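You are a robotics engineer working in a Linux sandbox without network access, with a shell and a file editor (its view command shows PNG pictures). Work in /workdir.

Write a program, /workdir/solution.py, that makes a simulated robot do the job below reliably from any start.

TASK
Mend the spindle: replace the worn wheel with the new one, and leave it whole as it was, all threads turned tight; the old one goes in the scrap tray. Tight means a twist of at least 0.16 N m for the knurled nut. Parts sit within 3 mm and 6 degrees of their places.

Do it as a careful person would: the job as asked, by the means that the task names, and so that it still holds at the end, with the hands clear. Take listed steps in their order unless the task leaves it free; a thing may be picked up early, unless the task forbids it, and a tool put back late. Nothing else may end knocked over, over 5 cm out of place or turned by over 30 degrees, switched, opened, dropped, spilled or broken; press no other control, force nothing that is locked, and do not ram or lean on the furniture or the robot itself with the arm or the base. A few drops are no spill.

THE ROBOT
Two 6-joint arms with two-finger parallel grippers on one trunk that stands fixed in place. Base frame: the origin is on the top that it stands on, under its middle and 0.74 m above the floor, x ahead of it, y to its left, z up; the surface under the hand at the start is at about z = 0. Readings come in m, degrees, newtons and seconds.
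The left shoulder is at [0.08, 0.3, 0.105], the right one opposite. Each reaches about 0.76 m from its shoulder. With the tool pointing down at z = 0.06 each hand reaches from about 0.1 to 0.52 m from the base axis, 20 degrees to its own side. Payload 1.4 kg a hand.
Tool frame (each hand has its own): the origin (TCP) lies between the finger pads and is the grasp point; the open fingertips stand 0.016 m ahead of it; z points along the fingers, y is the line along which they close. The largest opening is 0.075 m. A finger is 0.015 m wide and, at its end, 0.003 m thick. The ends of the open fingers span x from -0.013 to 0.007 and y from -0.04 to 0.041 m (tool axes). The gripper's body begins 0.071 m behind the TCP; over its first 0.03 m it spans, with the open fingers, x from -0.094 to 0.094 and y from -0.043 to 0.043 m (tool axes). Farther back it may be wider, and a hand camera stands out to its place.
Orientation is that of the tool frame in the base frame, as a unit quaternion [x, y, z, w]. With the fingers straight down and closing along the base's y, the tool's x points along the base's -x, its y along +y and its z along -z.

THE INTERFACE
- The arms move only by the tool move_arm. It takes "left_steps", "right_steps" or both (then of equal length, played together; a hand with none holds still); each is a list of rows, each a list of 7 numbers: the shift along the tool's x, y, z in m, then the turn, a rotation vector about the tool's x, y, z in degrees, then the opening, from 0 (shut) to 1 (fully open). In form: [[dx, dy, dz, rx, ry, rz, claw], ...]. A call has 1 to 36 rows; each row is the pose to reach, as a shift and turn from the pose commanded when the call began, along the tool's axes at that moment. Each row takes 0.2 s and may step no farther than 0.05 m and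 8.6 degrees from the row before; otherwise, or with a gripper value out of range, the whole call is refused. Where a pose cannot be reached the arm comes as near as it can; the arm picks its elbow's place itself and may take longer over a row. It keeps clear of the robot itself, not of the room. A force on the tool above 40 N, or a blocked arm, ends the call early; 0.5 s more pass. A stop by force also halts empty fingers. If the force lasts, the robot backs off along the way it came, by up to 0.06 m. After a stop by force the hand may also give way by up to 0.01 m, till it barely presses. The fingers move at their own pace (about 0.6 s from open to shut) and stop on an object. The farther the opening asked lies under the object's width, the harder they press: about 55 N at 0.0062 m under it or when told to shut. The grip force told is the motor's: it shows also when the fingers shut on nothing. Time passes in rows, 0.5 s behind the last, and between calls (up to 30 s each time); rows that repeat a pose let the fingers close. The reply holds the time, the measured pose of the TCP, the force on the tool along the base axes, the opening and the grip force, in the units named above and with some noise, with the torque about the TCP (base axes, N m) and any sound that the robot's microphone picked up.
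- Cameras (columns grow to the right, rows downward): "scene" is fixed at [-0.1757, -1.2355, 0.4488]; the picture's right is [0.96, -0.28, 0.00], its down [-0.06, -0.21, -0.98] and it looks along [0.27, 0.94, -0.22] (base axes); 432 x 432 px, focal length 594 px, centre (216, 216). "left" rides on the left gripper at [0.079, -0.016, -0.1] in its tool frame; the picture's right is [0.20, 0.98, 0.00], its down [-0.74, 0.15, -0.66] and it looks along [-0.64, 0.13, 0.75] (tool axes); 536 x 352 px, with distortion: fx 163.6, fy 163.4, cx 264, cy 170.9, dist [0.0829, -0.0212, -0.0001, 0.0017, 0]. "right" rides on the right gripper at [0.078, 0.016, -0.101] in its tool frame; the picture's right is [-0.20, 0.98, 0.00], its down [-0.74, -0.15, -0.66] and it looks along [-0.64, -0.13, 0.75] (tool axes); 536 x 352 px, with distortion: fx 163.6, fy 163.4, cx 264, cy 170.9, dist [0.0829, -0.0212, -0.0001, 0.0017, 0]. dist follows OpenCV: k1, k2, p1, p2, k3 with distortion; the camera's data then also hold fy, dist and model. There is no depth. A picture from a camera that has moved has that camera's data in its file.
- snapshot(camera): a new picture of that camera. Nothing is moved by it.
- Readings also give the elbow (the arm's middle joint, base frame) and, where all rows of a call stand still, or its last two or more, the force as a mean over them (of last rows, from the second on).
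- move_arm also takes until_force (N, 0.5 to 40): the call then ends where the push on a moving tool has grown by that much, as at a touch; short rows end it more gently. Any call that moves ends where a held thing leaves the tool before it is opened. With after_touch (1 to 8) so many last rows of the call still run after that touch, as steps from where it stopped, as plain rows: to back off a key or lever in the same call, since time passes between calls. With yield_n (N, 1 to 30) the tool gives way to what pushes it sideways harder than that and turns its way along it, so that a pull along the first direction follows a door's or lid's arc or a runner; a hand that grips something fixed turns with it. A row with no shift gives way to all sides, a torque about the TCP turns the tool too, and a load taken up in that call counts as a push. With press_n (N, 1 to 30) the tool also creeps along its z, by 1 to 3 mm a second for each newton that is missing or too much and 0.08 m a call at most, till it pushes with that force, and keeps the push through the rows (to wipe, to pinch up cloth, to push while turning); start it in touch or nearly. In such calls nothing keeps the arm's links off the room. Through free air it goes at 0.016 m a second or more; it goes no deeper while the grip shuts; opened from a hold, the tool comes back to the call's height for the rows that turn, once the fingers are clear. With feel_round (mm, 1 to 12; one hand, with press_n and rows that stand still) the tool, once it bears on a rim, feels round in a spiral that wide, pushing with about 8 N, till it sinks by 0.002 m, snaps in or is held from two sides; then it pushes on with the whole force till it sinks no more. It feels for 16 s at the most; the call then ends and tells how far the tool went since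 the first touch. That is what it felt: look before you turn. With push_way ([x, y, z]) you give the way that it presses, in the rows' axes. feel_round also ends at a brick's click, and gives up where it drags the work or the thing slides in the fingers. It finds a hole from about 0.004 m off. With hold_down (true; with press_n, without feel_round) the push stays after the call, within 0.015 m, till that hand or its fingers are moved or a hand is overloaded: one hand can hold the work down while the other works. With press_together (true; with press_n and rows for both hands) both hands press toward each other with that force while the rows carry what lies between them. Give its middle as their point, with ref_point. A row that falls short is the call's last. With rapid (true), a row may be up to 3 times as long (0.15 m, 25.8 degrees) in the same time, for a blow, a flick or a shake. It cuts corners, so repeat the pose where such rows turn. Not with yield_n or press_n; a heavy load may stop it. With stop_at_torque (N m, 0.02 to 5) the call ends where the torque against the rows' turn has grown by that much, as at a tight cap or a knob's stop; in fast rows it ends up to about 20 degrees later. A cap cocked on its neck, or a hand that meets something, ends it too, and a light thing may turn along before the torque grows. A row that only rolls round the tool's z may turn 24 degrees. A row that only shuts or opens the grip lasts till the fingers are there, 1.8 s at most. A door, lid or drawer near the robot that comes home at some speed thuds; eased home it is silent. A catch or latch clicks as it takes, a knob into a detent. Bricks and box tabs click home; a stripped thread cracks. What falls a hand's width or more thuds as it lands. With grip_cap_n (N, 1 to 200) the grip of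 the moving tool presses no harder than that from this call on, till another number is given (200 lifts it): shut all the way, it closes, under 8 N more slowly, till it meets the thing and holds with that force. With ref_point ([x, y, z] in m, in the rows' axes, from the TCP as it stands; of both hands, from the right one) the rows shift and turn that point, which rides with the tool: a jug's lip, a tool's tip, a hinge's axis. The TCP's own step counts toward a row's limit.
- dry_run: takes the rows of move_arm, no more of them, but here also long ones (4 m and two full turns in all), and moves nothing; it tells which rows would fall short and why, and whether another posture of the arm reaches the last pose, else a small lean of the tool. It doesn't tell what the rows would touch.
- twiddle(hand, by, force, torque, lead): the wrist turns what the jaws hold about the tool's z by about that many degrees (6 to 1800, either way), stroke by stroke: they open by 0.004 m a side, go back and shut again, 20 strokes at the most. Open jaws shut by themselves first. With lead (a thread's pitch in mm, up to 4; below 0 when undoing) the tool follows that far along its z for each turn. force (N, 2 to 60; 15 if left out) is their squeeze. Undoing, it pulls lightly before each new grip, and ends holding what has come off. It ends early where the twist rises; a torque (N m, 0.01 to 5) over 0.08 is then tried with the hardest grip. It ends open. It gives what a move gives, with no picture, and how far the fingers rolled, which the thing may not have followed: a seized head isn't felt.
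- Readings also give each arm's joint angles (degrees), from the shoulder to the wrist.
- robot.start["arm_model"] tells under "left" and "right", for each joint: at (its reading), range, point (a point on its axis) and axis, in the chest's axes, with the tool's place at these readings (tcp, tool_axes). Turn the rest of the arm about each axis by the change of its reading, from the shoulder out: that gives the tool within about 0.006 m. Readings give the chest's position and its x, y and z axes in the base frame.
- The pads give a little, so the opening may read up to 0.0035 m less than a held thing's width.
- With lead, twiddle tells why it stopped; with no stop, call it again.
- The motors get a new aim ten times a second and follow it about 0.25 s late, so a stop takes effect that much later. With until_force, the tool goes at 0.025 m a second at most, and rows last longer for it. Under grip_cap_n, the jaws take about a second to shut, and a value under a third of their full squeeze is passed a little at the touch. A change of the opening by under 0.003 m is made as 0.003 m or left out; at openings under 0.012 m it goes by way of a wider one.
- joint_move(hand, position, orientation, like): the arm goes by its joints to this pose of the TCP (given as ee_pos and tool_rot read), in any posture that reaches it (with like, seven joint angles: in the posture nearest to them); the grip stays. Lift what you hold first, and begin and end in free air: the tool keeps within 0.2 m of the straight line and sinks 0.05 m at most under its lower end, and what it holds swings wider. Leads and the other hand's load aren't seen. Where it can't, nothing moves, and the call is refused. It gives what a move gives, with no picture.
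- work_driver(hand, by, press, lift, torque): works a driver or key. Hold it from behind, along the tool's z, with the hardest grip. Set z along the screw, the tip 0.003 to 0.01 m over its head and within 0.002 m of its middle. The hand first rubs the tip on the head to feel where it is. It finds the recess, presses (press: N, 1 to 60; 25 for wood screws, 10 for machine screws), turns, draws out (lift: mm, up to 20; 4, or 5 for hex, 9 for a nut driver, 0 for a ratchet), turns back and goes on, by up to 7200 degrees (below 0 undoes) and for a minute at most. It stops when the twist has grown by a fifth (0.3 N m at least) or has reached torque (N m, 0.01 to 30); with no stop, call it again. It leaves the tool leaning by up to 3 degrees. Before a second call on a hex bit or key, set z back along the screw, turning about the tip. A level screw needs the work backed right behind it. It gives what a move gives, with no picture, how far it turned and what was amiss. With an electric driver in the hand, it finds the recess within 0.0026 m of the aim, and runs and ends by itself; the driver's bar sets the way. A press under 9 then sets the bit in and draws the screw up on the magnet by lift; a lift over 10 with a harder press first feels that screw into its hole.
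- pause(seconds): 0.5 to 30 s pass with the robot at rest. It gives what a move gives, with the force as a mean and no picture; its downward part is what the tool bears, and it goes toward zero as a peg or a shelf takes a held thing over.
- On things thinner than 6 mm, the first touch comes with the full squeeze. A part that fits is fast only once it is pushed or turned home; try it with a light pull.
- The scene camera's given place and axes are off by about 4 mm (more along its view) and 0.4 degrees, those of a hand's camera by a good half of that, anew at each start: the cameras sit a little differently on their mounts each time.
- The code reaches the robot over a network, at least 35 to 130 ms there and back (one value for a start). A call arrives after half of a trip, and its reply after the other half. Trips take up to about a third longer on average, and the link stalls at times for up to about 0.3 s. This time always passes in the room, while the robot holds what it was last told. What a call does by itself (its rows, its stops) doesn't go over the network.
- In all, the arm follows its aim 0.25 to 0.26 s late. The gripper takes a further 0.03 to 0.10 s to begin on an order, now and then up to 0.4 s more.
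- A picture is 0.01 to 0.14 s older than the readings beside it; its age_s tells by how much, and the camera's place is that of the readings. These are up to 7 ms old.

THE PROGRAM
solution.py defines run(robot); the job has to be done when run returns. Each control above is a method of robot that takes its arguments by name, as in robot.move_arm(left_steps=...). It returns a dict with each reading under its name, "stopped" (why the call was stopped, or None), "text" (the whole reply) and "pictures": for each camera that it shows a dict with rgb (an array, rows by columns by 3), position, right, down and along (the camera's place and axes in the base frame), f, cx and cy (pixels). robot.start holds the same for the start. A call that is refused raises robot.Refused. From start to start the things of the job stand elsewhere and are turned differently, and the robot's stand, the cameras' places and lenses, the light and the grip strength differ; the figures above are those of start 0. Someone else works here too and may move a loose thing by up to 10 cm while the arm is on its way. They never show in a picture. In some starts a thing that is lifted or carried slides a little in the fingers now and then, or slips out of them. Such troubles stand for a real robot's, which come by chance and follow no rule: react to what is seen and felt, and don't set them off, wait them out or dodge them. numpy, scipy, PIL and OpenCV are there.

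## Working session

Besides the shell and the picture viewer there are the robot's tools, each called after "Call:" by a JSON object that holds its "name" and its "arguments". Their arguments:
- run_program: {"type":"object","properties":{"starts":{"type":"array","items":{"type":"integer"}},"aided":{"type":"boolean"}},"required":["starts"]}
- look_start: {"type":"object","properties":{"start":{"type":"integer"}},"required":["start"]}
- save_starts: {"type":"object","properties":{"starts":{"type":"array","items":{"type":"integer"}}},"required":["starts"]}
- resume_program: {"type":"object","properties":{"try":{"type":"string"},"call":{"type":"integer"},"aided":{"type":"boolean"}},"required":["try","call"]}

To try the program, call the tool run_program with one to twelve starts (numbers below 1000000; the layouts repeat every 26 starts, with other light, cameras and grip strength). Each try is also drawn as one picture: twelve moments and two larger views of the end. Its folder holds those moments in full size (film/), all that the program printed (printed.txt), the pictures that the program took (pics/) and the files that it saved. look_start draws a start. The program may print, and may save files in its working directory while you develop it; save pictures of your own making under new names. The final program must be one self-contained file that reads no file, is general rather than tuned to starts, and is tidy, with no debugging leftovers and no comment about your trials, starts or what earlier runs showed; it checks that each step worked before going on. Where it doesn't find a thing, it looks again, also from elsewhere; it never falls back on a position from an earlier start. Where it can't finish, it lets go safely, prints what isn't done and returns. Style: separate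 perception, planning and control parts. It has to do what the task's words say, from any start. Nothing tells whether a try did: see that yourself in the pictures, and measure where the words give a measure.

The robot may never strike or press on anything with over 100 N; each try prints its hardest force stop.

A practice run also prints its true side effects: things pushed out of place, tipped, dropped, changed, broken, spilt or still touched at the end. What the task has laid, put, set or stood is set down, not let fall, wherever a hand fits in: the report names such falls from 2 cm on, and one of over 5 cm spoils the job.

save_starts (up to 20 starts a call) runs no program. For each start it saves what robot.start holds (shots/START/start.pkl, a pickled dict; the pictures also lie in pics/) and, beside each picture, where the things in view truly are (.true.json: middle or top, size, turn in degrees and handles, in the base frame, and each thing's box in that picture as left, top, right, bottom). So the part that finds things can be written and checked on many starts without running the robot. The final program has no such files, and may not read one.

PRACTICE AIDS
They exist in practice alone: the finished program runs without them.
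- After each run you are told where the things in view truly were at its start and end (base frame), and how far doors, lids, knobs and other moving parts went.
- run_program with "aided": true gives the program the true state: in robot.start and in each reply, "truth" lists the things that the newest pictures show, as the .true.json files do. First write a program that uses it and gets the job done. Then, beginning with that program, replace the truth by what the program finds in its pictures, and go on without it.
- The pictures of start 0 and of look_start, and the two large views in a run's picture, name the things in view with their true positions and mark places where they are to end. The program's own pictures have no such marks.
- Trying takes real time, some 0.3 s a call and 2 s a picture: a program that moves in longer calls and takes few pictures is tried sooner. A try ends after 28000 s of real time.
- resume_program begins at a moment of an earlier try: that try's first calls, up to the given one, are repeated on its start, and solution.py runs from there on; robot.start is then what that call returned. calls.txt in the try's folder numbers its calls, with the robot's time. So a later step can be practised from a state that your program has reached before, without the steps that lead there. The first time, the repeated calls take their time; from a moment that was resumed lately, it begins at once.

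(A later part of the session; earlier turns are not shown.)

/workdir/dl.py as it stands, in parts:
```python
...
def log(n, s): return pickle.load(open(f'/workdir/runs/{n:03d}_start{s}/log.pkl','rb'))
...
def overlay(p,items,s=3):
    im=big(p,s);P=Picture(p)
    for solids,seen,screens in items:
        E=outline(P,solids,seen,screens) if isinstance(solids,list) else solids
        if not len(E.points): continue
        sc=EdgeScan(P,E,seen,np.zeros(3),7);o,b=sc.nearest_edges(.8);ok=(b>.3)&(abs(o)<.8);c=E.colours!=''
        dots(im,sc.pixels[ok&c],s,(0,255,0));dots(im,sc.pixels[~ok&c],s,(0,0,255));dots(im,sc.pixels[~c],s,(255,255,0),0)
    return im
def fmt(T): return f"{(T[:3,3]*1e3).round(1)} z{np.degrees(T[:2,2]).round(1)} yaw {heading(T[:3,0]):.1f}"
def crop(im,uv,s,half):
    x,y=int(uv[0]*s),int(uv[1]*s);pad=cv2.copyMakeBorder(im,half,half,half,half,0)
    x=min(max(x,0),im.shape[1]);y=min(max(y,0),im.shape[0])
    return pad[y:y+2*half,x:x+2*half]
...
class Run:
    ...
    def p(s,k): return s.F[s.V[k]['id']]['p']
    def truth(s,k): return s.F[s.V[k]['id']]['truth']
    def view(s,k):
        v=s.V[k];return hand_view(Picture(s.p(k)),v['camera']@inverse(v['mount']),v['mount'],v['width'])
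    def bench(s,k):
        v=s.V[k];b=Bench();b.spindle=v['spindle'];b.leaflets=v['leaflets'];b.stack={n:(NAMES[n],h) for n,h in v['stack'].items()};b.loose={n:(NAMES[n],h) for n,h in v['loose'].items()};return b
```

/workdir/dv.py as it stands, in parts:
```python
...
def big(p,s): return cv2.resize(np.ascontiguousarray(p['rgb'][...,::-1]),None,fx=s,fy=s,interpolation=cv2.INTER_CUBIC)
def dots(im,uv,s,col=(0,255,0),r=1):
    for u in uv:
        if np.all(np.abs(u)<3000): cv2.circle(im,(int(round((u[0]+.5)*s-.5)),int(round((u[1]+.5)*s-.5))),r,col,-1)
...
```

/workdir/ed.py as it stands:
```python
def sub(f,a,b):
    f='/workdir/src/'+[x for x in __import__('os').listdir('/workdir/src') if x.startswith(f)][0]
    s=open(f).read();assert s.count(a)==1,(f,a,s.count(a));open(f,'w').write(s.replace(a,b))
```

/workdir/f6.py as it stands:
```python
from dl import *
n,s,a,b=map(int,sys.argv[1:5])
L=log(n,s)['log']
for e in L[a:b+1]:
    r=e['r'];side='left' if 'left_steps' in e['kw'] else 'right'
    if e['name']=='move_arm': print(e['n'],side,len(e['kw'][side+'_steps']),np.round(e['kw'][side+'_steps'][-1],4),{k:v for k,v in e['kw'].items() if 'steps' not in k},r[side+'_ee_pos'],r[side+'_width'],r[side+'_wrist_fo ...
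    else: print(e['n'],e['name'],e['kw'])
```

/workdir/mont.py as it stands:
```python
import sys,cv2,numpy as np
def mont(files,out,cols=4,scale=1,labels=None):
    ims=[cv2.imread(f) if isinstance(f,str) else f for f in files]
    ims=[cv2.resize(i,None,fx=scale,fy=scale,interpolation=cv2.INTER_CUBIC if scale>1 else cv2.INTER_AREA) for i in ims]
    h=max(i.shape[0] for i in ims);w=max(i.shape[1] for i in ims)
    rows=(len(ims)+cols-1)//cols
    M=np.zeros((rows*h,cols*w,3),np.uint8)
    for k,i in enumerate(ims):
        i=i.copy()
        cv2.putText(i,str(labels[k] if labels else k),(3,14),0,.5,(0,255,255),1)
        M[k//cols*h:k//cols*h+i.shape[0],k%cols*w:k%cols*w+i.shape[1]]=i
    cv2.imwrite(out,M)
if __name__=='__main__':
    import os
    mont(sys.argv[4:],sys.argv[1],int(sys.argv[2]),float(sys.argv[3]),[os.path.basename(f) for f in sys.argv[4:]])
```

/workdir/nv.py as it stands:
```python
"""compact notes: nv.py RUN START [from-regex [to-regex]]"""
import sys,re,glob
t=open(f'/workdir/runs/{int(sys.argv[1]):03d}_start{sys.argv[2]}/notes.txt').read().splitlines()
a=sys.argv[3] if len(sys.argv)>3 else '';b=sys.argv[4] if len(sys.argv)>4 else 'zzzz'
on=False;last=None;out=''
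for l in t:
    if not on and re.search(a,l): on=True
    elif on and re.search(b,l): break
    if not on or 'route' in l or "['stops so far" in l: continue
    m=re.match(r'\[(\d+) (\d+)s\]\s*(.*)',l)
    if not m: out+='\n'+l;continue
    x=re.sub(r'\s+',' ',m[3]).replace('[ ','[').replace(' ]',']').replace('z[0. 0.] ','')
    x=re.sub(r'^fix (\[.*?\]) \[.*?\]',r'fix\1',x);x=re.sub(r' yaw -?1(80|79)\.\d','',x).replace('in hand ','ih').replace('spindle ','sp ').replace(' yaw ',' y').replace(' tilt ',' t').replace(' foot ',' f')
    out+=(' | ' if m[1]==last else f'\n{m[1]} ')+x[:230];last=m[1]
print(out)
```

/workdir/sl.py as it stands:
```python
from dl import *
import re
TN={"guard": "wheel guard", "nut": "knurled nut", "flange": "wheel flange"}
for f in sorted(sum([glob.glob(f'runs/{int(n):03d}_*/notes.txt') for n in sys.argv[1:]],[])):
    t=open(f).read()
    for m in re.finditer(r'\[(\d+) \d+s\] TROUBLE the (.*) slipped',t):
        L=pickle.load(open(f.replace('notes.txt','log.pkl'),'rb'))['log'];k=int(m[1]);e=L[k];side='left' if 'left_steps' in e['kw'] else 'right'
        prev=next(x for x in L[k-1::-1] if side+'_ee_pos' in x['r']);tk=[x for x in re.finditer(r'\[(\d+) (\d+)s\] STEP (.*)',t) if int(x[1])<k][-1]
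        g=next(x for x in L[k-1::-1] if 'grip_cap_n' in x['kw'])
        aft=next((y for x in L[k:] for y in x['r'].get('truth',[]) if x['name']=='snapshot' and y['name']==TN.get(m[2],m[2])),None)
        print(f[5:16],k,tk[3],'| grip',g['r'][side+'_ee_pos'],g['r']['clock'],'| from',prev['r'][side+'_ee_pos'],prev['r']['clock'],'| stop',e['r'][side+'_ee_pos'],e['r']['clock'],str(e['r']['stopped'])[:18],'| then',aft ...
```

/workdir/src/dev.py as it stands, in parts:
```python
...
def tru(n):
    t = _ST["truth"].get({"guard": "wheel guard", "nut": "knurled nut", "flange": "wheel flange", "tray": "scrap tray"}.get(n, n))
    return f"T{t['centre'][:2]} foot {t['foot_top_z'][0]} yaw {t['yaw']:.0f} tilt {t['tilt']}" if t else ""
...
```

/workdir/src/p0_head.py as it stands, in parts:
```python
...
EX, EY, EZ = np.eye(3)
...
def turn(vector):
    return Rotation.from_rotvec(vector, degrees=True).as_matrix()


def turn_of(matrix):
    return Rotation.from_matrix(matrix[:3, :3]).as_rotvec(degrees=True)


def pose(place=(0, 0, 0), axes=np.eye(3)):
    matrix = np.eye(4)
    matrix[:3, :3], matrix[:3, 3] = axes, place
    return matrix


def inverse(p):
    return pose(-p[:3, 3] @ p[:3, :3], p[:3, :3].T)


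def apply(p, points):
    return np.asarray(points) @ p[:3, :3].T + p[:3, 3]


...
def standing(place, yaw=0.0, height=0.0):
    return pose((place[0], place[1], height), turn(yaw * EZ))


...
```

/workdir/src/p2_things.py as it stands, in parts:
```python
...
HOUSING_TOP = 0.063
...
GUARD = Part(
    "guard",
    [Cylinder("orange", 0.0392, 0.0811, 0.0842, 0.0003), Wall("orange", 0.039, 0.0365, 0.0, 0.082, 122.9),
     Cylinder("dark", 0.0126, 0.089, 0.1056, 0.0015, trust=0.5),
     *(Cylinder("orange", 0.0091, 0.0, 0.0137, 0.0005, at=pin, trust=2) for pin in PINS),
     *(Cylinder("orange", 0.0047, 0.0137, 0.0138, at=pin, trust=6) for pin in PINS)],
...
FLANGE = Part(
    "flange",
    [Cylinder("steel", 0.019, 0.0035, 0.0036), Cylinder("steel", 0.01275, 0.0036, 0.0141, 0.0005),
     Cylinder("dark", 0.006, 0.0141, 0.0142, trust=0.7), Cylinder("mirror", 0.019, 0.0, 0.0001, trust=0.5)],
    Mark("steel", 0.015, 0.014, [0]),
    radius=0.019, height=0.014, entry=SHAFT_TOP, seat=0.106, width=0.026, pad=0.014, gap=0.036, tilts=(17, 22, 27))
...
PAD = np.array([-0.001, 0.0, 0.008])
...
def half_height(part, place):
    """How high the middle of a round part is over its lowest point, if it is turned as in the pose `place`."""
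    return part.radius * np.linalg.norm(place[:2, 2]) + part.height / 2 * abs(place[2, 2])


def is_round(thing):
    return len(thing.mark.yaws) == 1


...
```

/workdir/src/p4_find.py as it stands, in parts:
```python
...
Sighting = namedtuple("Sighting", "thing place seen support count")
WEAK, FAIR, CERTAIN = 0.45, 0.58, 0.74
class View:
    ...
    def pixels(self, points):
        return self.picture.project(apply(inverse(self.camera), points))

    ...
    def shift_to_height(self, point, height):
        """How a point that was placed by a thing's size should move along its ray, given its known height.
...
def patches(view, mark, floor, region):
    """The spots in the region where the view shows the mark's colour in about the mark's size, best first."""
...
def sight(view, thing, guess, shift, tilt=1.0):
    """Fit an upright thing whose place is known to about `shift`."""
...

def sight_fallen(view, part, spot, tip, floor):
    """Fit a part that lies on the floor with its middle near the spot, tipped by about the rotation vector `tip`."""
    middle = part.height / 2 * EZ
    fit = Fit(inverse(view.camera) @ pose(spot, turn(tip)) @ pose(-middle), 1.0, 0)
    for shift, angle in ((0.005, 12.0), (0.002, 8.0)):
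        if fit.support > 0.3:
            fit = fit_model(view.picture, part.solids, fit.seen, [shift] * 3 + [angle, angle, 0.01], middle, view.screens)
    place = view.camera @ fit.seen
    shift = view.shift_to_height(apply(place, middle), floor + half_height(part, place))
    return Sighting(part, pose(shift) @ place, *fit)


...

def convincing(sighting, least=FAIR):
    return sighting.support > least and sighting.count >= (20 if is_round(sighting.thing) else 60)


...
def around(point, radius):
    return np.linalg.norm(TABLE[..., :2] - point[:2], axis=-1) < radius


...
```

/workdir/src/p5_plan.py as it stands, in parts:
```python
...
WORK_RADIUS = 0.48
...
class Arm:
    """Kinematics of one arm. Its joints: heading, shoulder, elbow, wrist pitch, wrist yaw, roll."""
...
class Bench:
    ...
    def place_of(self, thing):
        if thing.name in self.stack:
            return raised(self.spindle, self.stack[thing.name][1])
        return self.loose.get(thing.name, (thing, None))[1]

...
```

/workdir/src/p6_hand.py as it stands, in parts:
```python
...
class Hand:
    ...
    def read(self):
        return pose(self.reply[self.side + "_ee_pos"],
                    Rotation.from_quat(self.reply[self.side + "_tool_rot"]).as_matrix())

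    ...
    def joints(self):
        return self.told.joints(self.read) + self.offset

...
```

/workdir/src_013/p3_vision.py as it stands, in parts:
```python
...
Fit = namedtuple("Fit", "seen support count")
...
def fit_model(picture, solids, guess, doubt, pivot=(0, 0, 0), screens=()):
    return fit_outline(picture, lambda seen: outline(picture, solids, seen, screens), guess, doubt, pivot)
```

View /workdir/v/a.png

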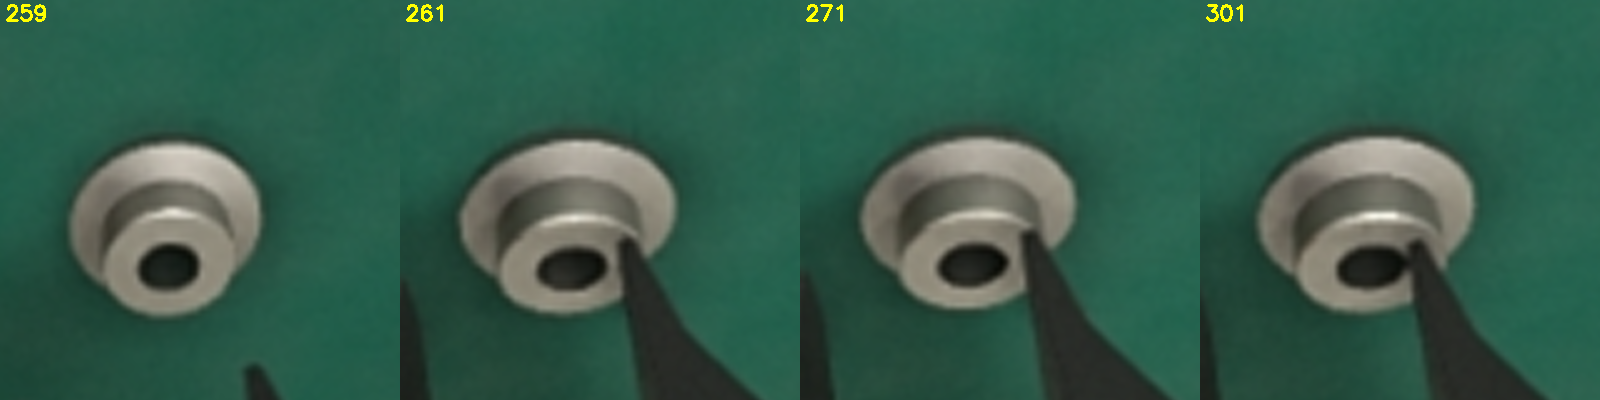

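```bash
cd /workdir && cat > f7.py <<'EOF'
from dl import *
R=Run(23,56);ims=[]
for k in (198,259,261,269,271):
    v=R.view(k);b=R.bench(k);V=R.V[k];tool=V['camera']@inverse(V['mount'])
    place=b.place_of(FLANGE)
    S=sight(v,FLANGE,standing(place[:3,3]),0.006)
    print(k,fmt(tool),'in tool',(apply(inverse(tool),apply(S.place,0.014*EZ))*1e3).round(1),(apply(V['mount']@S.seen,0.014*EZ)*1e3).round(1),V['width'])
    im=overlay(R.p(k),[(FLANGE.solids,S.seen,[])],5)
    tips=np.array([[0.004,s*(V['width']/2+0.0015),0.016] for s in (-1,1)])
    dots(im,v.pixels(apply(tool,tips)),5,(255,0,255))
    for uv in v.pixels(apply(tool,tips)): cv2.circle(im,tuple((uv*5+2).astype(int)),6,(255,0,255),2)
    ims.append(crop(im,v.pixels(apply(tool,PAD)),5,250))
cv2.imwrite('v/a.png',np.hstack(ims[:3]))
EOF
python3 f7.py
```

```text
198 [ 307.6 -341.5   64.7] z[15.6 -4.9] yaw 170.4 in tool [ 5.9  5.  51.3] [ 5.7  5.  51.5] 0.0359
259 [ 309.8 -345.    65.2] z[16.4 -4.4] yaw 170.4 in tool [ 9.7  7.1 50.6] [ 9.6  7.1 50.8] 0.0359
261 [ 310.7 -347.5   31.2] z[16.4 -4.4] yaw 170.4 in tool [ 0.6  9.9 18.5] [ 0.3  9.9 18.8] 0.0359
269 [ 310.1 -345.8   66.1] z[16.5 -4.4] yaw 170.0 in tool [10.6  7.5 51.2] [10.6  7.5 51.4] 0.0359
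271 [ 308.9 -347.6   31.2] z[16.5 -4.4] yaw 170.3 in tool [-0.4  9.4 18.7] [-0.5  9.4 18.9] 0.0359
```

View /workdir/v/a.png

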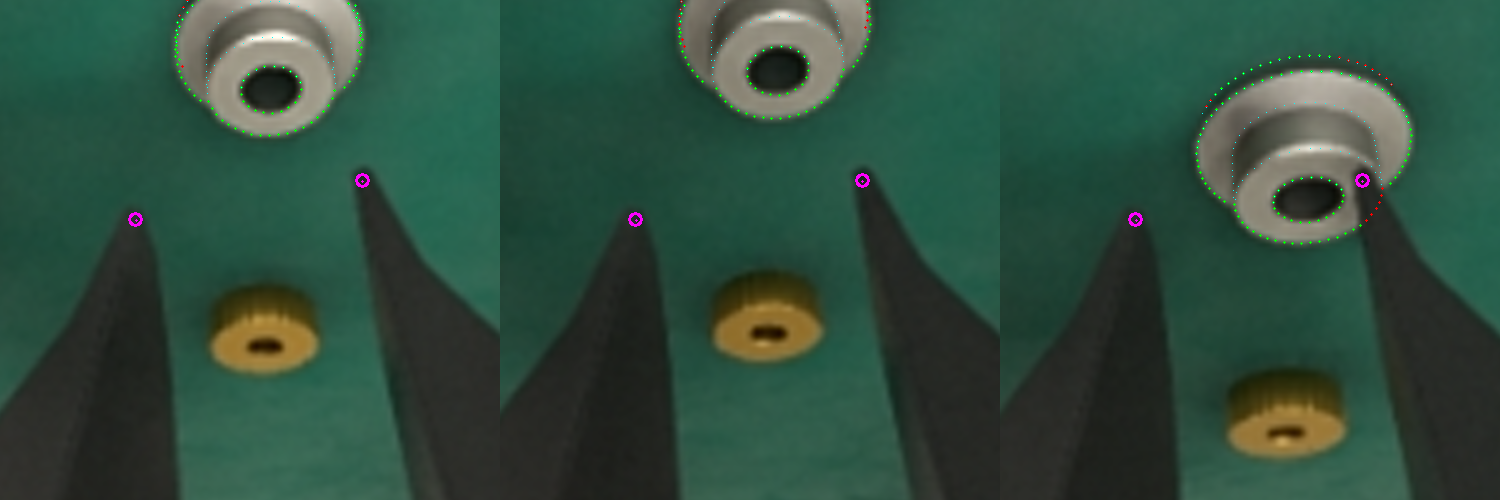

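```bash
cd /workdir && cat > f8.py <<'EOF'
from dl import *
n,s=map(int,sys.argv[1:3])
L=log(n,s)['log']
def rd(r,side): return pose(r[side+'_ee_pos'],Rotation.from_quat(r[side+'_tool_rot']).as_matrix())
aim={h:rd(L[0]['r'],h) for h in('left','right')};arm={h:Arm(L[0]['r']['arm_model'][h],L[0]['r']['chest position']) for h in aim}
for e in L[1:]:
    if e['name']!='move_arm': continue
    r=e['r'];h='left' if 'left_steps' in e['kw'] else 'right';row=e['kw'][h+'_steps'][-1]
    aim[h]=aim[h]@pose(row[:3],turn(row[3:6]));R=rd(r,h)
    if (np.linalg.norm(row[:3])>0.1 or r['stopped']) and h==sys.argv[3] and e['n']<int(sys.argv[4]):
        print(e['n'],(R[:3,3]*1e3).round(),'lag',((aim[h]-R)[:3,3]*1e3).round(1),turn_of(aim[h]@inverse(R)).round(1),'q',(arm[h].joints(aim[h])-arm[h].joints(R)).round(1),'STOP' if r['stopped'] else '')
    if r['stopped']: aim[h]=R
EOF
python3 f8.py 23 56 right 270; echo; python3 f8.py 23 60 right 400
```

```text
3 [ 201. -442.  229.] lag [0.3 0.6 0.8] [ 0.  -0.   0.2] q [ 0.1  0.  -0.2  0.2  0.1 -0. ] 
16 [ 261. -301.  230.] lag [-0.7  1.2  0.5] [-0.2  0.  -0. ] q [ 0.6 -0.1 -0.1  0.2 -0.4  0.5] 
18 [ 207. -214.  207.] lag [-0.2 -1.  -1.6] [-0.2 -0.1 -0.2] q [ 0.  -0.3  0.6 -0.3 -0.3  0.1] 
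20 [ 104. -129.  241.] lag [ 2.3  2.9 -0.8] [ 0.1 -0.2 -0.2] q [-0.3  0.4  0.  -0.6 -0.2 -0.1] 
26 [202. -86. 201.] lag [ 1.8 -0.9 -2.4] [-0.1  0.2 -0.6] q [-0.5  0.1  0.4 -0.3  0.1  0.1] 
33 [ 282. -432.  136.] lag [ 3.1 -2.3 -0.7] [-0.4 -0.7 -0.3] q [-0.1  0.1  0.3 -1.2 -0.1  0.2] 
44 [204. -86. 176.] lag [-0.4  1.6 -2. ] [-0.3  0.4  0.1] q [ 0.2  0.6 -0.1 -0.   0.1  0.1] 
137 [205. -88. 165.] lag [0.4 0.9 1.2] [-0.1  0.   0.2] q [ 0.   0.4 -0.6  0.4 -0.  -0.1] STOP
147 [215. -62. 147.] lag [ -9.2 -23.4  -2.6] [-3.1  1.5 51.6] q [  0.7   0.5  -0.3  10.9   7.7 -50.8] STOP
169 [ 402. -361.   63.] lag [ 4.3  4.  -4.7] [ 1.1 -0.5  0. ] q [ 0.2  0.7  0.1 -1.1  1.1  0.3] 
178 [204. -90. 167.] lag [-0.5  5.5 -1.1] [1.1 0.1 0.4] q [ 0.4  0.1  0.2 -1.1  0.7  0.1] 
188 [ 304. -326.   62.] lag [ 3.1  6.1 -5.5] [ 1.  -0.2 -0.4] q [ 0.8  0.8  0.6 -1.5  0.7  1.4] 
199 [200. -91. 164.] lag [2.9 6.4 1.3] [ 1.4 -0.4  0.2] q [-0.   0.3 -0.4 -1.3  0.5 -0.1] 
209 [132.  74.  78.] lag [-0.5 10.3  2.9] [ 1.4 -0.3  0.5] q [ 0.4  0.8 -1.6 -0.7  0.  -0.1] 
220 [ 254. -209.   62.] lag [ 1.7  5.2 -1. ] [ 1.6 -0.5  0.4] q [ 0.1 -0.1  0.5 -1.4  1.3 -0.1] 
230 [197. -98. 172.] lag [2.3 6.2 1.8] [ 1.5 -0.7  0.1] q [ 0.2 -0.  -0.2 -1.3  0.3  0.2] 
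258 [ 303. -334.   61.] lag [ 3.7  5.5 -3.8] [ 1.5 -0.  -0. ] q [ 0.3  1.1 -0.  -0.9  1.4  0.7] 

3 [ 201. -441.  231.] lag [ 0.1 -0.8 -1.3] [ 0.1 -0.  -0.3] q [-0.2  0.1  0.3 -0.3  0.   0.2] 
16 [ 260. -300.  230.] lag [ 0.2 -0.3  0.1] [-0.   0.1  0.2] q [-0.1  0.2 -0.2  0.1  0.1 -0.3] 
18 [ 210. -214.  205.] lag [-2.4 -1.2  0.3] [0.1 0.1 0.2] q [-0.1 -0.5  0.2  0.3  0.2 -0.3] 
20 [ 107. -124.  237.] lag [-0.3 -1.9  2.9] [0.4 0.1 0. ] q [-0.3 -0.3 -0.5  0.5  0.3 -0.2] 
26 [198. -67. 209.] lag [ 0.9 -0.8 -0.7] [-0.   0.2  0.2] q [-0.5  0.1  0.1  0.   0.5 -0.5] 
33 [198. -68. 214.] lag [-0.6  0.2 41.8] [-0.1 -0.  -0.1] q [  0.2   3.9 -13.6   9.7  -0.2   0.2] STOP
43 [ 333. -467.  147.] lag [ 3.1 -0.4 -1.7] [-0.2 -0.4 -0.4] q [ 0.3  0.2  0.3 -0.9 -0.3  0.6] 
54 [199. -63. 180.] lag [ 0.5 -2.5 -1.3] [-0.5  0.2  0.1] q [-0.3  0.1  0.2  0.3 -0.  -0.4] 
149 [ 422. -376.   60.] lag [ 3.8 -0.5  0.1] [ 0.  -0.2  0.1] q [ 0.   0.6 -0.9  0.1  0.1 -0.1] 
160 [202. -62. 169.] lag [-3.2 -4.4  2.1] [-0.3  0.1 -0. ] q [ 0.1 -0.8  0.2  0.9 -0.1  0.1] 
168 [197. -69. 172.] lag [-0.1  0.9  1.1] [-0.1 -0.1 -0. ] q [ 0.2  0.3 -0.5  0.3 -0.2  0.2] STOP
178 [99. 84. 65.] lag [-2.2  3.3  0.3] [0.2 0.1 0.3] q [ 0.3  0.5 -0.7  0.   0.1  0.1] 
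188 [ 206. -445.  231.] lag [-1.9  0.7  0.2] [ 0.   0.2 -0.4] q [-0.1 -0.2 -0.   0.4 -0.2  0.2] 
210 [ 244. -270.   66.] lag [-1.4  0.8 -1.4] [ 0.1 -0.1  0.1] q [ 0.3 -0.3  0.5 -0.2 -0.   0.2] 
218 [197. -69. 178.] lag [1.3 2.6 2. ] [ 0.5 -0.2  0.2] q [-0.   0.2 -0.5 -0.2  0.2 -0.2] 
242 [98. 86. 67.] lag [ 0.3  1.3 -0.5] [0.  0.2 0.3] q [-0.1  0.3 -0.3 -0.   0.3 -0.3] 
250 [199. -65. 175.] lag [-0.4 -0.4  2.5] [ 0.6 -0.4 -0.5] q [ 0.1 -0.6  0.1 -0.1 -0.2  0.6] 
268 [ 426. -378.   63.] lag [ 2.1  0.4 -2.6] [ 0.1  0.1 -0.1] q [ 0.1  0.6 -0.3 -0.3  0.1  0.2] 
277 [200. -67. 174.] lag [-0.9  1.1 -0.3] [-0.  -0.1 -0. ] q [ 0.3  0.1 -0.  -0.1 -0.2  0.3] 
368 [198. -66. 140.] lag [-3.2  2.  -0.1] [  0.4   2.7 -62.3] q [ -1.3   1.   -1.2   6.  -10.1  60.5] STOP
384 [ 332. -464.  150.] lag [-2.7  0.  -3.8] [ 0.1  0.2 -0.7] q [-0.2 -0.4  1.1 -0.6 -0.3  0.5] 
392 [ 345. -497.  198.] lag [-1.1 -0.2  0.8] [ 0.2 -0.1  0. ] q [-0.2 -0.1 -0.   0.2  0.3 -0.2] 
```

```bash
cd /workdir && python3 nv.py 23 56 "^\[13[3-9] " "^\[17[0-9] " | cut -c1-400; python3 f6.py 23 56 136 152; grep -h -o "EXTRA.*" runs/0{12,13,23}_*/notes.txt | sed -E 's/[0-9.]+/N/g; s/left hand|right hand/H/g' | sort | uniq -c | sort -rn | cut -c1-300 | head -20
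```

```text
136 pull 18 0.0063
137 EXTRA ['stopped in row 3 (right hand): the held thing left the tool; the commanded pose is now the measured one'] | STOP right stopped in row 3 (right hand): the held thing left the tool; the commanded pose is now the measured one 0.0015 0.2 | TROUBLE the nut slipped out of the fingers
138 STEP nut table
139 sp 0.88 243 | fix[-0. -0.7 0.4] | on sp nut 0.63 46 [-0.2 0. 129.2] z[-0.5 0.1] y0.0 T[0.2, -0.07] f0.129 y3 t0
141 sp 0.88 276 | fix[-0.5 0.6 -0.4]
143 sp 0.85 308 | fix[1. -0.6 -0.3]
145 sp 0.93 311 | fix[-0.1 0. 0.7] | on sp nut 0.87 86 [-0.2 0.1 129.8] z[-0.7 0.3] y0.0 T[0.2, -0.07] f0.129 y3 t0
147 EXTRA ['stopped in row 11 (right hand): the held thing left the tool; the commanded pose is now the measured one'] | STOP right stopped in row 11 (right hand): the held thing left the tool; the commanded pose is now the measured one 0.0253 51.7
148 pull 0 0.0068
149 TROUBLE the nut slipped out of the fingers
150 STEP nut table
151 sp 0.88 221 | fix[-0.5 -0.3 -0.1] | on sp nut 0.7 70 [-0.1 -0. 129.1] z[-0.4 0.1] y0.0 T[0.2, -0.07] f0.129 y2 t0
153 sp 0.87 263 | fix[-0.4 0.4 -0.2]
155 sp 0.91 287 | fix[0.6 -0.3 -0.3]
157 sp 0.94 314 | fix[0.2 0. 0.5] | on sp nut 0.88 87 [-0.2 0. 129.8] z[-0.7 0.2] y0.0 T[0.2, -0.07] f0.129 y2 t0
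160 pull 0 0.0033
166 pull 1 0.0052
168 ih[(0.55, 38), (0.61, 42)] | SLID [1.2 0. 18.3] z[-11.9 0.] -> [-3.1 -0.3 19.9] z[-11.9 0.] | took right 0.0319 [-3.1 -0.3 19.9] z[-11.9 0.] T[0.196, -0.076] f0.147 y128 t2
136 right 2 [-0.0016  0.0005 -0.0078 -0.      0.     -0.      0.    ] {} [0.2058, -0.0866, 0.1501] 0.0321 [0.2, -0.5, -1.5] [56.3, -0.5, 0.0, 98.2, 79.0, 78.4, -57.0] None
137 right 3 [-0.0016  0.0015 -0.013  -0.0176  0.1752  0.7489  0.    ] {} [0.2054, -0.0875, 0.1647] 0.0 [0.2, -0.8, -0.7] [56.2, -0.3, 0.0, 94.6, 82.4, 78.4, -56.9] stopped in row 3 (right hand): the held thing left the tool; the commanded pose is now the measured one
138 right 1 [0.   0.   0.   0.   0.   0.   0.16] {} [0.2056, -0.0876, 0.1647] 0.012 [1.0, 0.5, 1.0] [56.1, -0.3, 0.0, 94.7, 82.4, 78.4, -56.9] None
139 snapshot {'camera': 'right'}
140 right 13 [-0.0078  0.0015 -0.0189 13.265  -0.4764 62.3115  0.6667] {} [0.2033, -0.0824, 0.1876] 0.05 [-0.6, 0.8, 0.0] [55.4, -0.3, 0.0, 89.7, 80.8, 89.4, 5.2] None
141 snapshot {'camera': 'right'}
142 right 5 [ 0.0063 -0.0016  0.0391 -0.0066  0.1279  0.1803  0.6667] {'until_force': 20} [0.202, -0.0849, 0.1465] 0.05 [0.6, 1.1, -0.1] [55.3, -1.6, 0.0, 100.4, 72.3, 89.3, 5.3] None
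143 snapshot {'camera': 'right'}
144 right 9 [-0.0014  0.0035 -0.0004 11.2619 -0.1281 54.0287  0.6667] {} [0.2009, -0.0808, 0.146] 0.05 [-1.0, -1.2, -0.4] [54.3, -0.6, 0.0, 99.4, 77.8, 98.2, 58.5] None
145 snapshot {'camera': 'right'}
146 right 1 [0. 0. 0. 0. 0. 0. 0.] {'grip_cap_n': 200} [0.2017, -0.0812, 0.1459] 0.0323 [-0.8, -0.3, -1.0] [54.2, -0.6, 0.0, 99.4, 77.8, 98.5, 58.9] None
147 right 16 [  -0.0039   -0.0035    0.0019  -24.5786    0.5878 -117.4645    0.    ] {} [0.2152, -0.0618, 0.1472] 0.0 [-1.3, -1.1, -1.9] [55.7, -0.9, 0.0, 99.7, 66.9, 86.1, -6.8] stopped in row 11 (right hand): the held thing left the tool; the commanded pose is now the measured one
148 right 9 [  0.0228  -0.0022  -0.0117 -12.9779   5.4173 -49.7526   0.    ] {} [0.2134, -0.0671, 0.1543] 0.0 [-0.6, 2.1, -0.2] [56.5, -0.2, 0.0, 97.0, 75.5, 77.1, -57.7] None
149 right 3 [-0.0157 -0.0135 -0.0097  3.1387 -3.3143 -1.1587  0.    ] {} [0.2103, -0.0708, 0.1637] 0.0 [0.7, 0.9, 0.7] [56.7, -0.1, 0.0, 94.7, 78.7, 77.2, -57.8] None
150 right 1 [0.   0.   0.   0.   0.   0.   0.16] {} [0.2111, -0.0715, 0.1634] 0.012 [-0.6, 0.1, 0.6] [56.4, 0.0, 0.0, 94.7, 78.7, 77.2, -57.9] None
151 snapshot {'camera': 'right'}
152 right 12 [ 0.0061  0.016  -0.0226 10.0732  4.2474 54.2321  0.6667] {} [0.2022, -0.0876, 0.1855] 0.05 [-0.6, -1.3, -2.4] [55.4, -0.2, 0.0, 90.0, 81.8, 87.7, -4.4] None
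     31 EXTRA ['stopped in row N (H): the torque grew by the amount asked; the commanded pose is now the measured one']
     13 EXTRA ['stopped in row N (H): the held thing left the tool; the commanded pose is now the measured one']
      2 EXTRA ['heard: thud', 'stopped in row N (H): the held thing left the tool; the commanded pose is now the measured one']
      2 EXTRA ["H out of reach, approached as far as the arm can: row N (row N: the arm would meet the robot's body; short by N m and N degrees)"]
      1 EXTRA ["stopped in row N (H): the force on the tool changed by as much as was asked; the commanded pose now lies on the row's line, as far along as the tool got"]
```

```bash
cd /workdir && ls runs | sed 's/_start.*//' | uniq -c | tr '\n' ' '; echo; python3 sl.py 7 8 9 10 11 12 13 | cut -c1-230
```

```text
      1 003       1 004       1 005       4 006       4 007       4 008       4 009       1 010       8 011      12 012      12 013       1 014       1 015       1 016       1 017       1 018       1 019       1 020       1 021       1 022      12 023 
011_start0/ 195 new wheel spindle | grip [0.2278, -0.2935, 0.0254] 372.4 | from [0.2266, -0.2931, 0.064] 374.4 | stop [0.2689, -0.2955, 0.1502] 376.4 stopped in row 5 ( | then ([0.242, -0.295, 0.016], 0)
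012_start12 234 flange spindle | grip [0.0566, -0.5871, 0.0276] 407.4 | from [0.0566, -0.5871, 0.0276] 407.4 | stop [0.0564, -0.5859, 0.0629] 409.0 stopped in row 6 ( | then ([0.063, -0.571, 0.007], 0)
012_start12 274 nut spindle | grip [0.2894, -0.4076, 0.0192] 454.2 | from [0.2894, -0.4076, 0.0192] 454.2 | stop [0.2893, -0.4071, 0.0464] 455.6 stopped in row 5 ( | then ([0.289, -0.404, 0.007], 0)
012_start14 200 new wheel spindle | grip [0.221, -0.3687, 0.0211] 373.1 | from [0.2202, -0.3666, 0.0576] 375.2 | stop [0.2462, -0.3061, 0.114] 377.3 stopped in row 5 ( | then ([0.24, -0.342, 0.016], 0)
012_start21 255 nut spindle | grip [0.312, -0.3632, 0.0201] 432.8 | from [0.312, -0.3632, 0.0201] 432.8 | stop [0.3109, -0.3634, 0.0555] 434.5 stopped in row 6 ( | then ([0.312, -0.361, 0.007], 0)
013_start17 140 nut table | grip [0.199, -0.0759, 0.1449] 276.6 | from [0.2039, -0.0807, 0.1522] 281.4 | stop [0.2041, -0.0802, 0.1662] 282.6 stopped in row 3 ( | then ([0.2, -0.07, 0.136], 0)
013_start18 163 flange table | grip [0.194, 0.0263, 0.1317] 307.8 | from [0.194, 0.0283, 0.1724] 309.8 | stop [0.2621, 0.1028, 0.2243] 312.2 stopped in row 5 ( | then ([0.241, 0.07, 0.071], 0)
013_start28 200 new wheel spindle | grip [0.1614, -0.2369, 0.022] 362.9 | from [0.1607, -0.2371, 0.0601] 364.9 | stop [0.1907, -0.1674, 0.1896] 367.3 stopped in row 7 ( | then ([0.194, -0.18, 0.02], 10)
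013_start47 145 nut table | grip [0.1915, -0.0598, 0.1505] 285.1 | from [0.1917, -0.0687, 0.1686] 291.2 | stop [0.2608, -0.0839, 0.2238] 293.6 stopped in row 5 ( | then ([0.31, -0.051, 0.017], 90)
013_start51 199 new wheel spindle | grip [0.0953, 0.0853, 0.0241] 377.4 | from [0.0953, 0.0853, 0.0241] 377.4 | stop [0.0938, 0.0848, 0.0629] 379.4 stopped in row 7 ( | then ([0.107, 0.065, 0.016], 0)
```

```bash
cd /workdir && cat > f9.py <<'EOF'
from dl import *
ims=[]
for s,ks in ((62,(35,38,40,45,47,49)),(60,(406,408,410,412,414,416,418))):
    R=Run(23,s)
    ks=[k for k in sorted(R.V) if k>=ks[0]][:8]
    for k in ks:
        v=R.view(k);t=R.truth(k).get('wheel guard')
        if t is None: continue
        uv=v.pixels(np.array(t['centre']));im=crop(big(R.p(k),2),uv,2,130).copy();cv2.putText(im,str(k),(5,20),0,.7,(0,255,255),2);ims.append(im)
    print(t)
while len(ims)%5: ims.append(ims[0]*0)
cv2.imwrite('v/a.png',np.vstack([np.hstack(ims[i:i+5]) for i in range(0,len(ims),5)]))
EOF
python3 f9.py
```

```text
{'name': 'wheel guard', 'centre': [0.176, 0.075, 0.102], 'size': [0.118, 0.078, 0.105], 'yaw': -78.0, 'tilt': 89, 'foot_top_z': [0.051, 0.153]}
{'name': 'wheel guard', 'centre': [0.331, -0.3, 0.032], 'size': [0.118, 0.078, 0.105], 'yaw': 175.0, 'tilt': 76, 'foot_top_z': [-0.019, 0.082]}
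```

View /workdir/v/a.png

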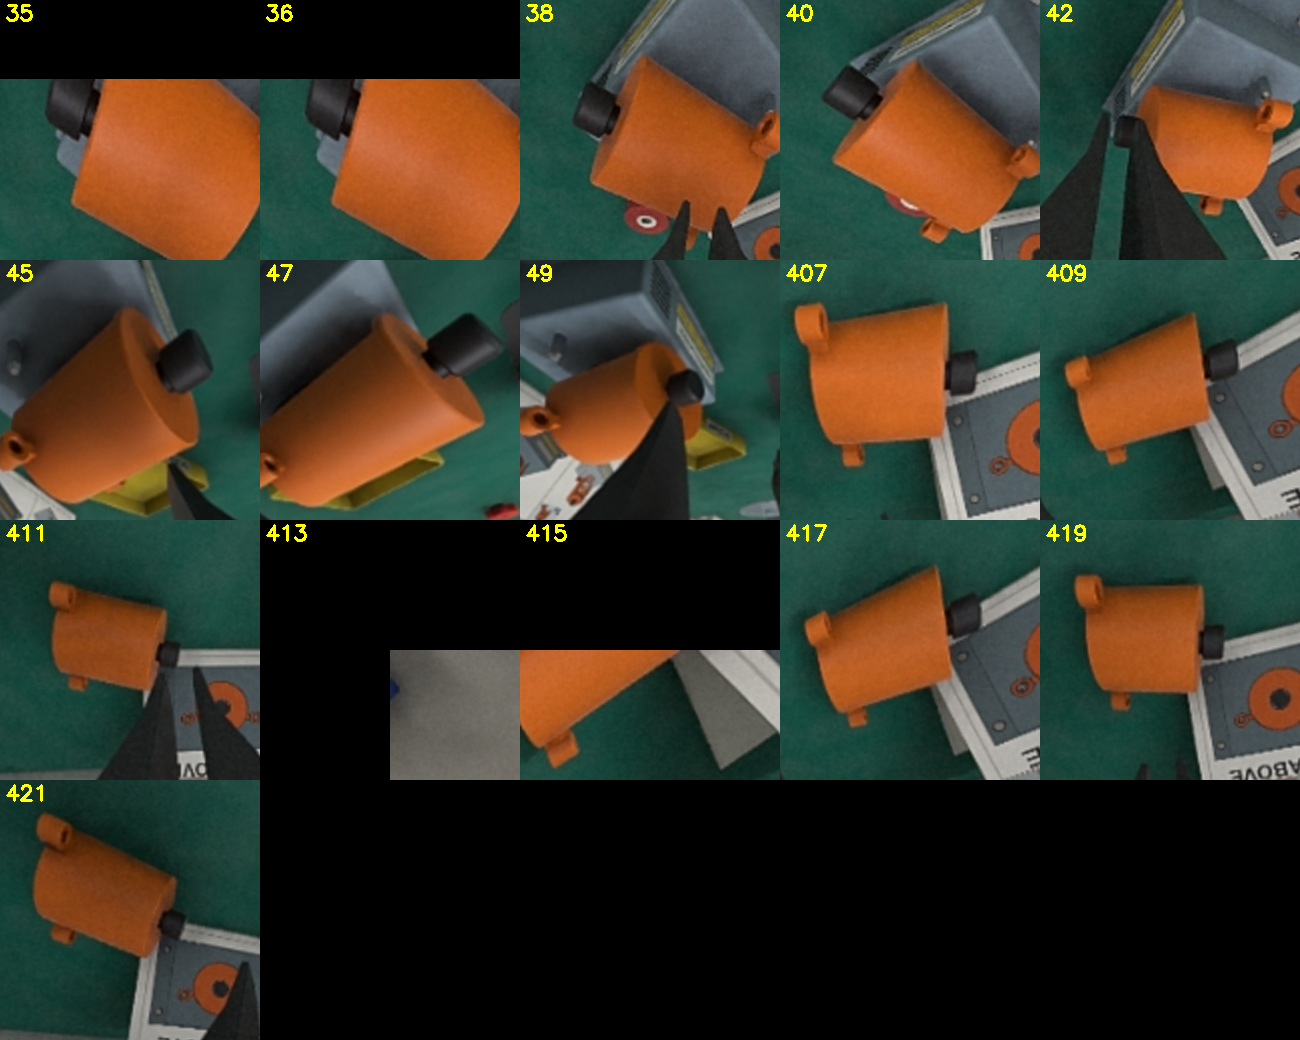

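```bash
cd /workdir && cp -r src src_023 && python3 - <<'EOF'
from ed import sub
s=open('src/p4_find.py').read()
a=s.index('def sight_fallen');b=s.index('def convincing')
sub('p4',s[a:b],'''def sight_fallen(view, part, guess, floor):
    """Fit a part that has fallen on the floor and may be tipped in any way."""
    middle = part.height / 2 * EZ
    fit = Fit(inverse(view.camera) @ guess, 1.0, 0)
    for shift, angle in ((max(0.005, 0.15 * part.radius), 12.0), (0.002, 8.0)):
        if fit.support > 0.3:
            doubt = [shift] * 3 + [angle, angle, 0.01 if is_round(part) else angle]
            fit = fit_model(view.picture, part.solids, fit.seen, doubt, middle, view.screens)
    place = view.camera @ fit.seen
    if is_round(part):
        place = pose(view.shift_to_height(apply(place, middle), floor + half_height(part, place))) @ place
    return Sighting(part, place, *fit)


def search_fallen(view, part, region, floor):
    """The sightings of a part that lies tipped in a region of the table."""
    def best_from(guesses):
        return max((sight_fallen(view, part, guess, floor) for guess in guesses), key=likelihood)

    size, found = min(part.radius, 0.04), []
    for spot in patches(view, part.mark._replace(radius=0.7 * size, height=size), floor, region):
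        rough = best_from(pose(spot, turn(way * EZ) @ turn(-angle * EY)) @ pose(-part.mark.height / 2 * EZ)
                          for way, angle in product(range(0, 360, 40), (40, 85)))
        if rough.support > 0.35:
            found.append(best_from(rough.place @ standing((0, 0), yaw) for yaw in part.mark.yaws))
    return [sighting for sighting in found if convincing(sighting, CERTAIN)]


''')
EOF
cat > f10.py <<'EOF'
from dl import *
n,s,a,b=map(int,sys.argv[1:5]);R=Run(n,s);ims=[]
import dl; dl.CERTAIN=0.3
for k in sorted(R.V):
    if not a<=k<=b: continue
    v=R.view(k);t=R.truth(k).get('wheel guard');B=R.bench(k);t0=time.time()
    reg=around(B.spindle[:3,3],WORK_RADIUS)
    S=[x for fl,r in((0,reg),(HOUSING_TOP,reg&around(B.spindle[:3,3],0.09))) for x in search_fallen(v,GUARD,r,fl)]
    S.sort(key=likelihood,reverse=True)
    print(k,'%.0fs'%(time.time()-t0),[(str((apply(x.place,.053*EZ)*1e3).round()),str(x.place[:3,2].round(2)),str(x.place[:3,0].round(2)),round(float(x.support),2),x.count) for x in S[:2]],t and t['centre'],flush=True)
    if S:
        im=crop(overlay(R.p(k),[(GUARD.solids,S[0].seen,v.screens)],2),v.pixels(apply(S[0].place,.053*EZ)),2,130).copy();cv2.putText(im,str(k),(5,20),0,.7,(0,255,255),2);ims.append(im)
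while len(ims)%5: ims.append(ims[0]*0)
cv2.imwrite(f'v/a{s}.png',np.vstack([np.hstack(ims[i:i+5]) for i in range(0,len(ims),5)]))
EOF
export OMP_NUM_THREADS=1; python3 f10.py 23 62 35 60 > o1 2>&1 & python3 f10.py 23 60 406 430 > o2 2>&1; wait; cat o1 o2
```

```text
35 8s [('[190.  73. 102.]', '[-0.98 -0.19  0.04]', '[-0.    0.22  0.98]', 0.71, 119), ('[190.  73. 102.]', '[-0.98 -0.19  0.05]', '[0.   0.22 0.97]', 0.7, 117)] [0.176, 0.075, 0.102]
36 8s [('[190.  73. 102.]', '[-0.98 -0.19  0.04]', '[-0.    0.23  0.97]', 0.71, 117), ('[190.  73. 102.]', '[-0.98 -0.19  0.04]', '[-0.    0.22  0.97]', 0.71, 117)] [0.176, 0.075, 0.102]
38 9s [('[188.  71. 103.]', '[-0.98 -0.19  0.04]', '[-0.01  0.23  0.97]', 0.92, 156), ('[206.  81. 108.]', '[0.96 0.27 0.09]', '[ 0.03 -0.41  0.91]', 0.7, 90)] [0.176, 0.075, 0.102]
40 12s [('[188.  73. 100.]', '[-0.98 -0.19  0.05]', '[0.01 0.21 0.98]', 0.87, 154), ('[188.  73. 101.]', '[-0.98 -0.19  0.05]', '[0.01 0.21 0.98]', 0.87, 153)] [0.176, 0.075, 0.102]
42 10s [('[188.  69. 105.]', '[-0.99 -0.15  0.06]', '[0.03 0.24 0.97]', 0.9, 95)] [0.176, 0.075, 0.102]
45 8s [('[209.  82. 107.]', '[ 0.98  0.21 -0.02]', '[-0.21  0.93 -0.3 ]', 0.56, 121)] [0.176, 0.075, 0.102]
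47 8s [('[189.  74. 106.]', '[-0.98 -0.2   0.03]', '[-0.01  0.2   0.98]', 0.92, 130)] [0.176, 0.075, 0.102]
49 7s [('[187.  80. 108.]', '[-0.98 -0.19  0.02]', '[-0.02  0.19  0.98]', 0.89, 110)] [0.176, 0.075, 0.102]
52 0s [] [0.176, 0.075, 0.102]
54 1s [] [0.176, 0.075, 0.102]
56 2s [] [0.176, 0.075, 0.102]
58 3s [] [0.176, 0.075, 0.102]
60 12s [('[187.  73.  99.]', '[-0.98 -0.19  0.04]', '[0.   0.21 0.98]', 0.86, 127), ('[187.  73.  99.]', '[-0.98 -0.19  0.04]', '[0.   0.2  0.98]', 0.86, 127)] [0.176, 0.075, 0.102]
407 5s [('[ 323. -306.   29.]', '[0.09 0.97 0.22]', '[-0.   -0.22  0.97]', 0.91, 129)] [0.331, -0.3, 0.032]
409 6s [('[ 320. -307.   28.]', '[0.1  0.97 0.22]', '[ 0.   -0.22  0.97]', 0.95, 127), ('[ 320. -307.   28.]', '[0.1  0.97 0.22]', '[ 0.   -0.22  0.97]', 0.95, 127)] [0.331, -0.3, 0.032]
411 6s [('[ 326. -306.   28.]', '[0.07 0.97 0.25]', '[-0.03 -0.25  0.97]', 0.95, 109), ('[ 326. -306.   28.]', '[0.07 0.97 0.25]', '[-0.03 -0.25  0.97]', 0.95, 108)] [0.331, -0.3, 0.032]
413 0s [] [0.331, -0.3, 0.032]
415 2s [] [0.331, -0.3, 0.032]
417 5s [('[ 320. -306.   29.]', '[0.09 0.97 0.23]', '[ 0.   -0.23  0.97]', 0.94, 124), ('[ 320. -306.   29.]', '[0.09 0.97 0.23]', '[ 0.   -0.23  0.97]', 0.93, 123)] [0.331, -0.3, 0.032]
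419 4s [('[ 324. -307.   28.]', '[0.08 0.97 0.23]', '[-0.02 -0.23  0.97]', 0.91, 112)] [0.331, -0.3, 0.032]
421 6s [('[ 326. -305.   29.]', '[0.08 0.97 0.24]', '[-0.03 -0.24  0.97]', 0.93, 121), ('[ 326. -305.   29.]', '[0.08 0.97 0.24]', '[-0.03 -0.24  0.97]', 0.93, 121)] [0.331, -0.3, 0.032]
423 4s [] [0.331, -0.3, 0.032]
425 3s [] [0.331, -0.3, 0.032]
427 2s [] [0.331, -0.3, 0.032]
429 1s [] [0.331, -0.3, 0.032]
```

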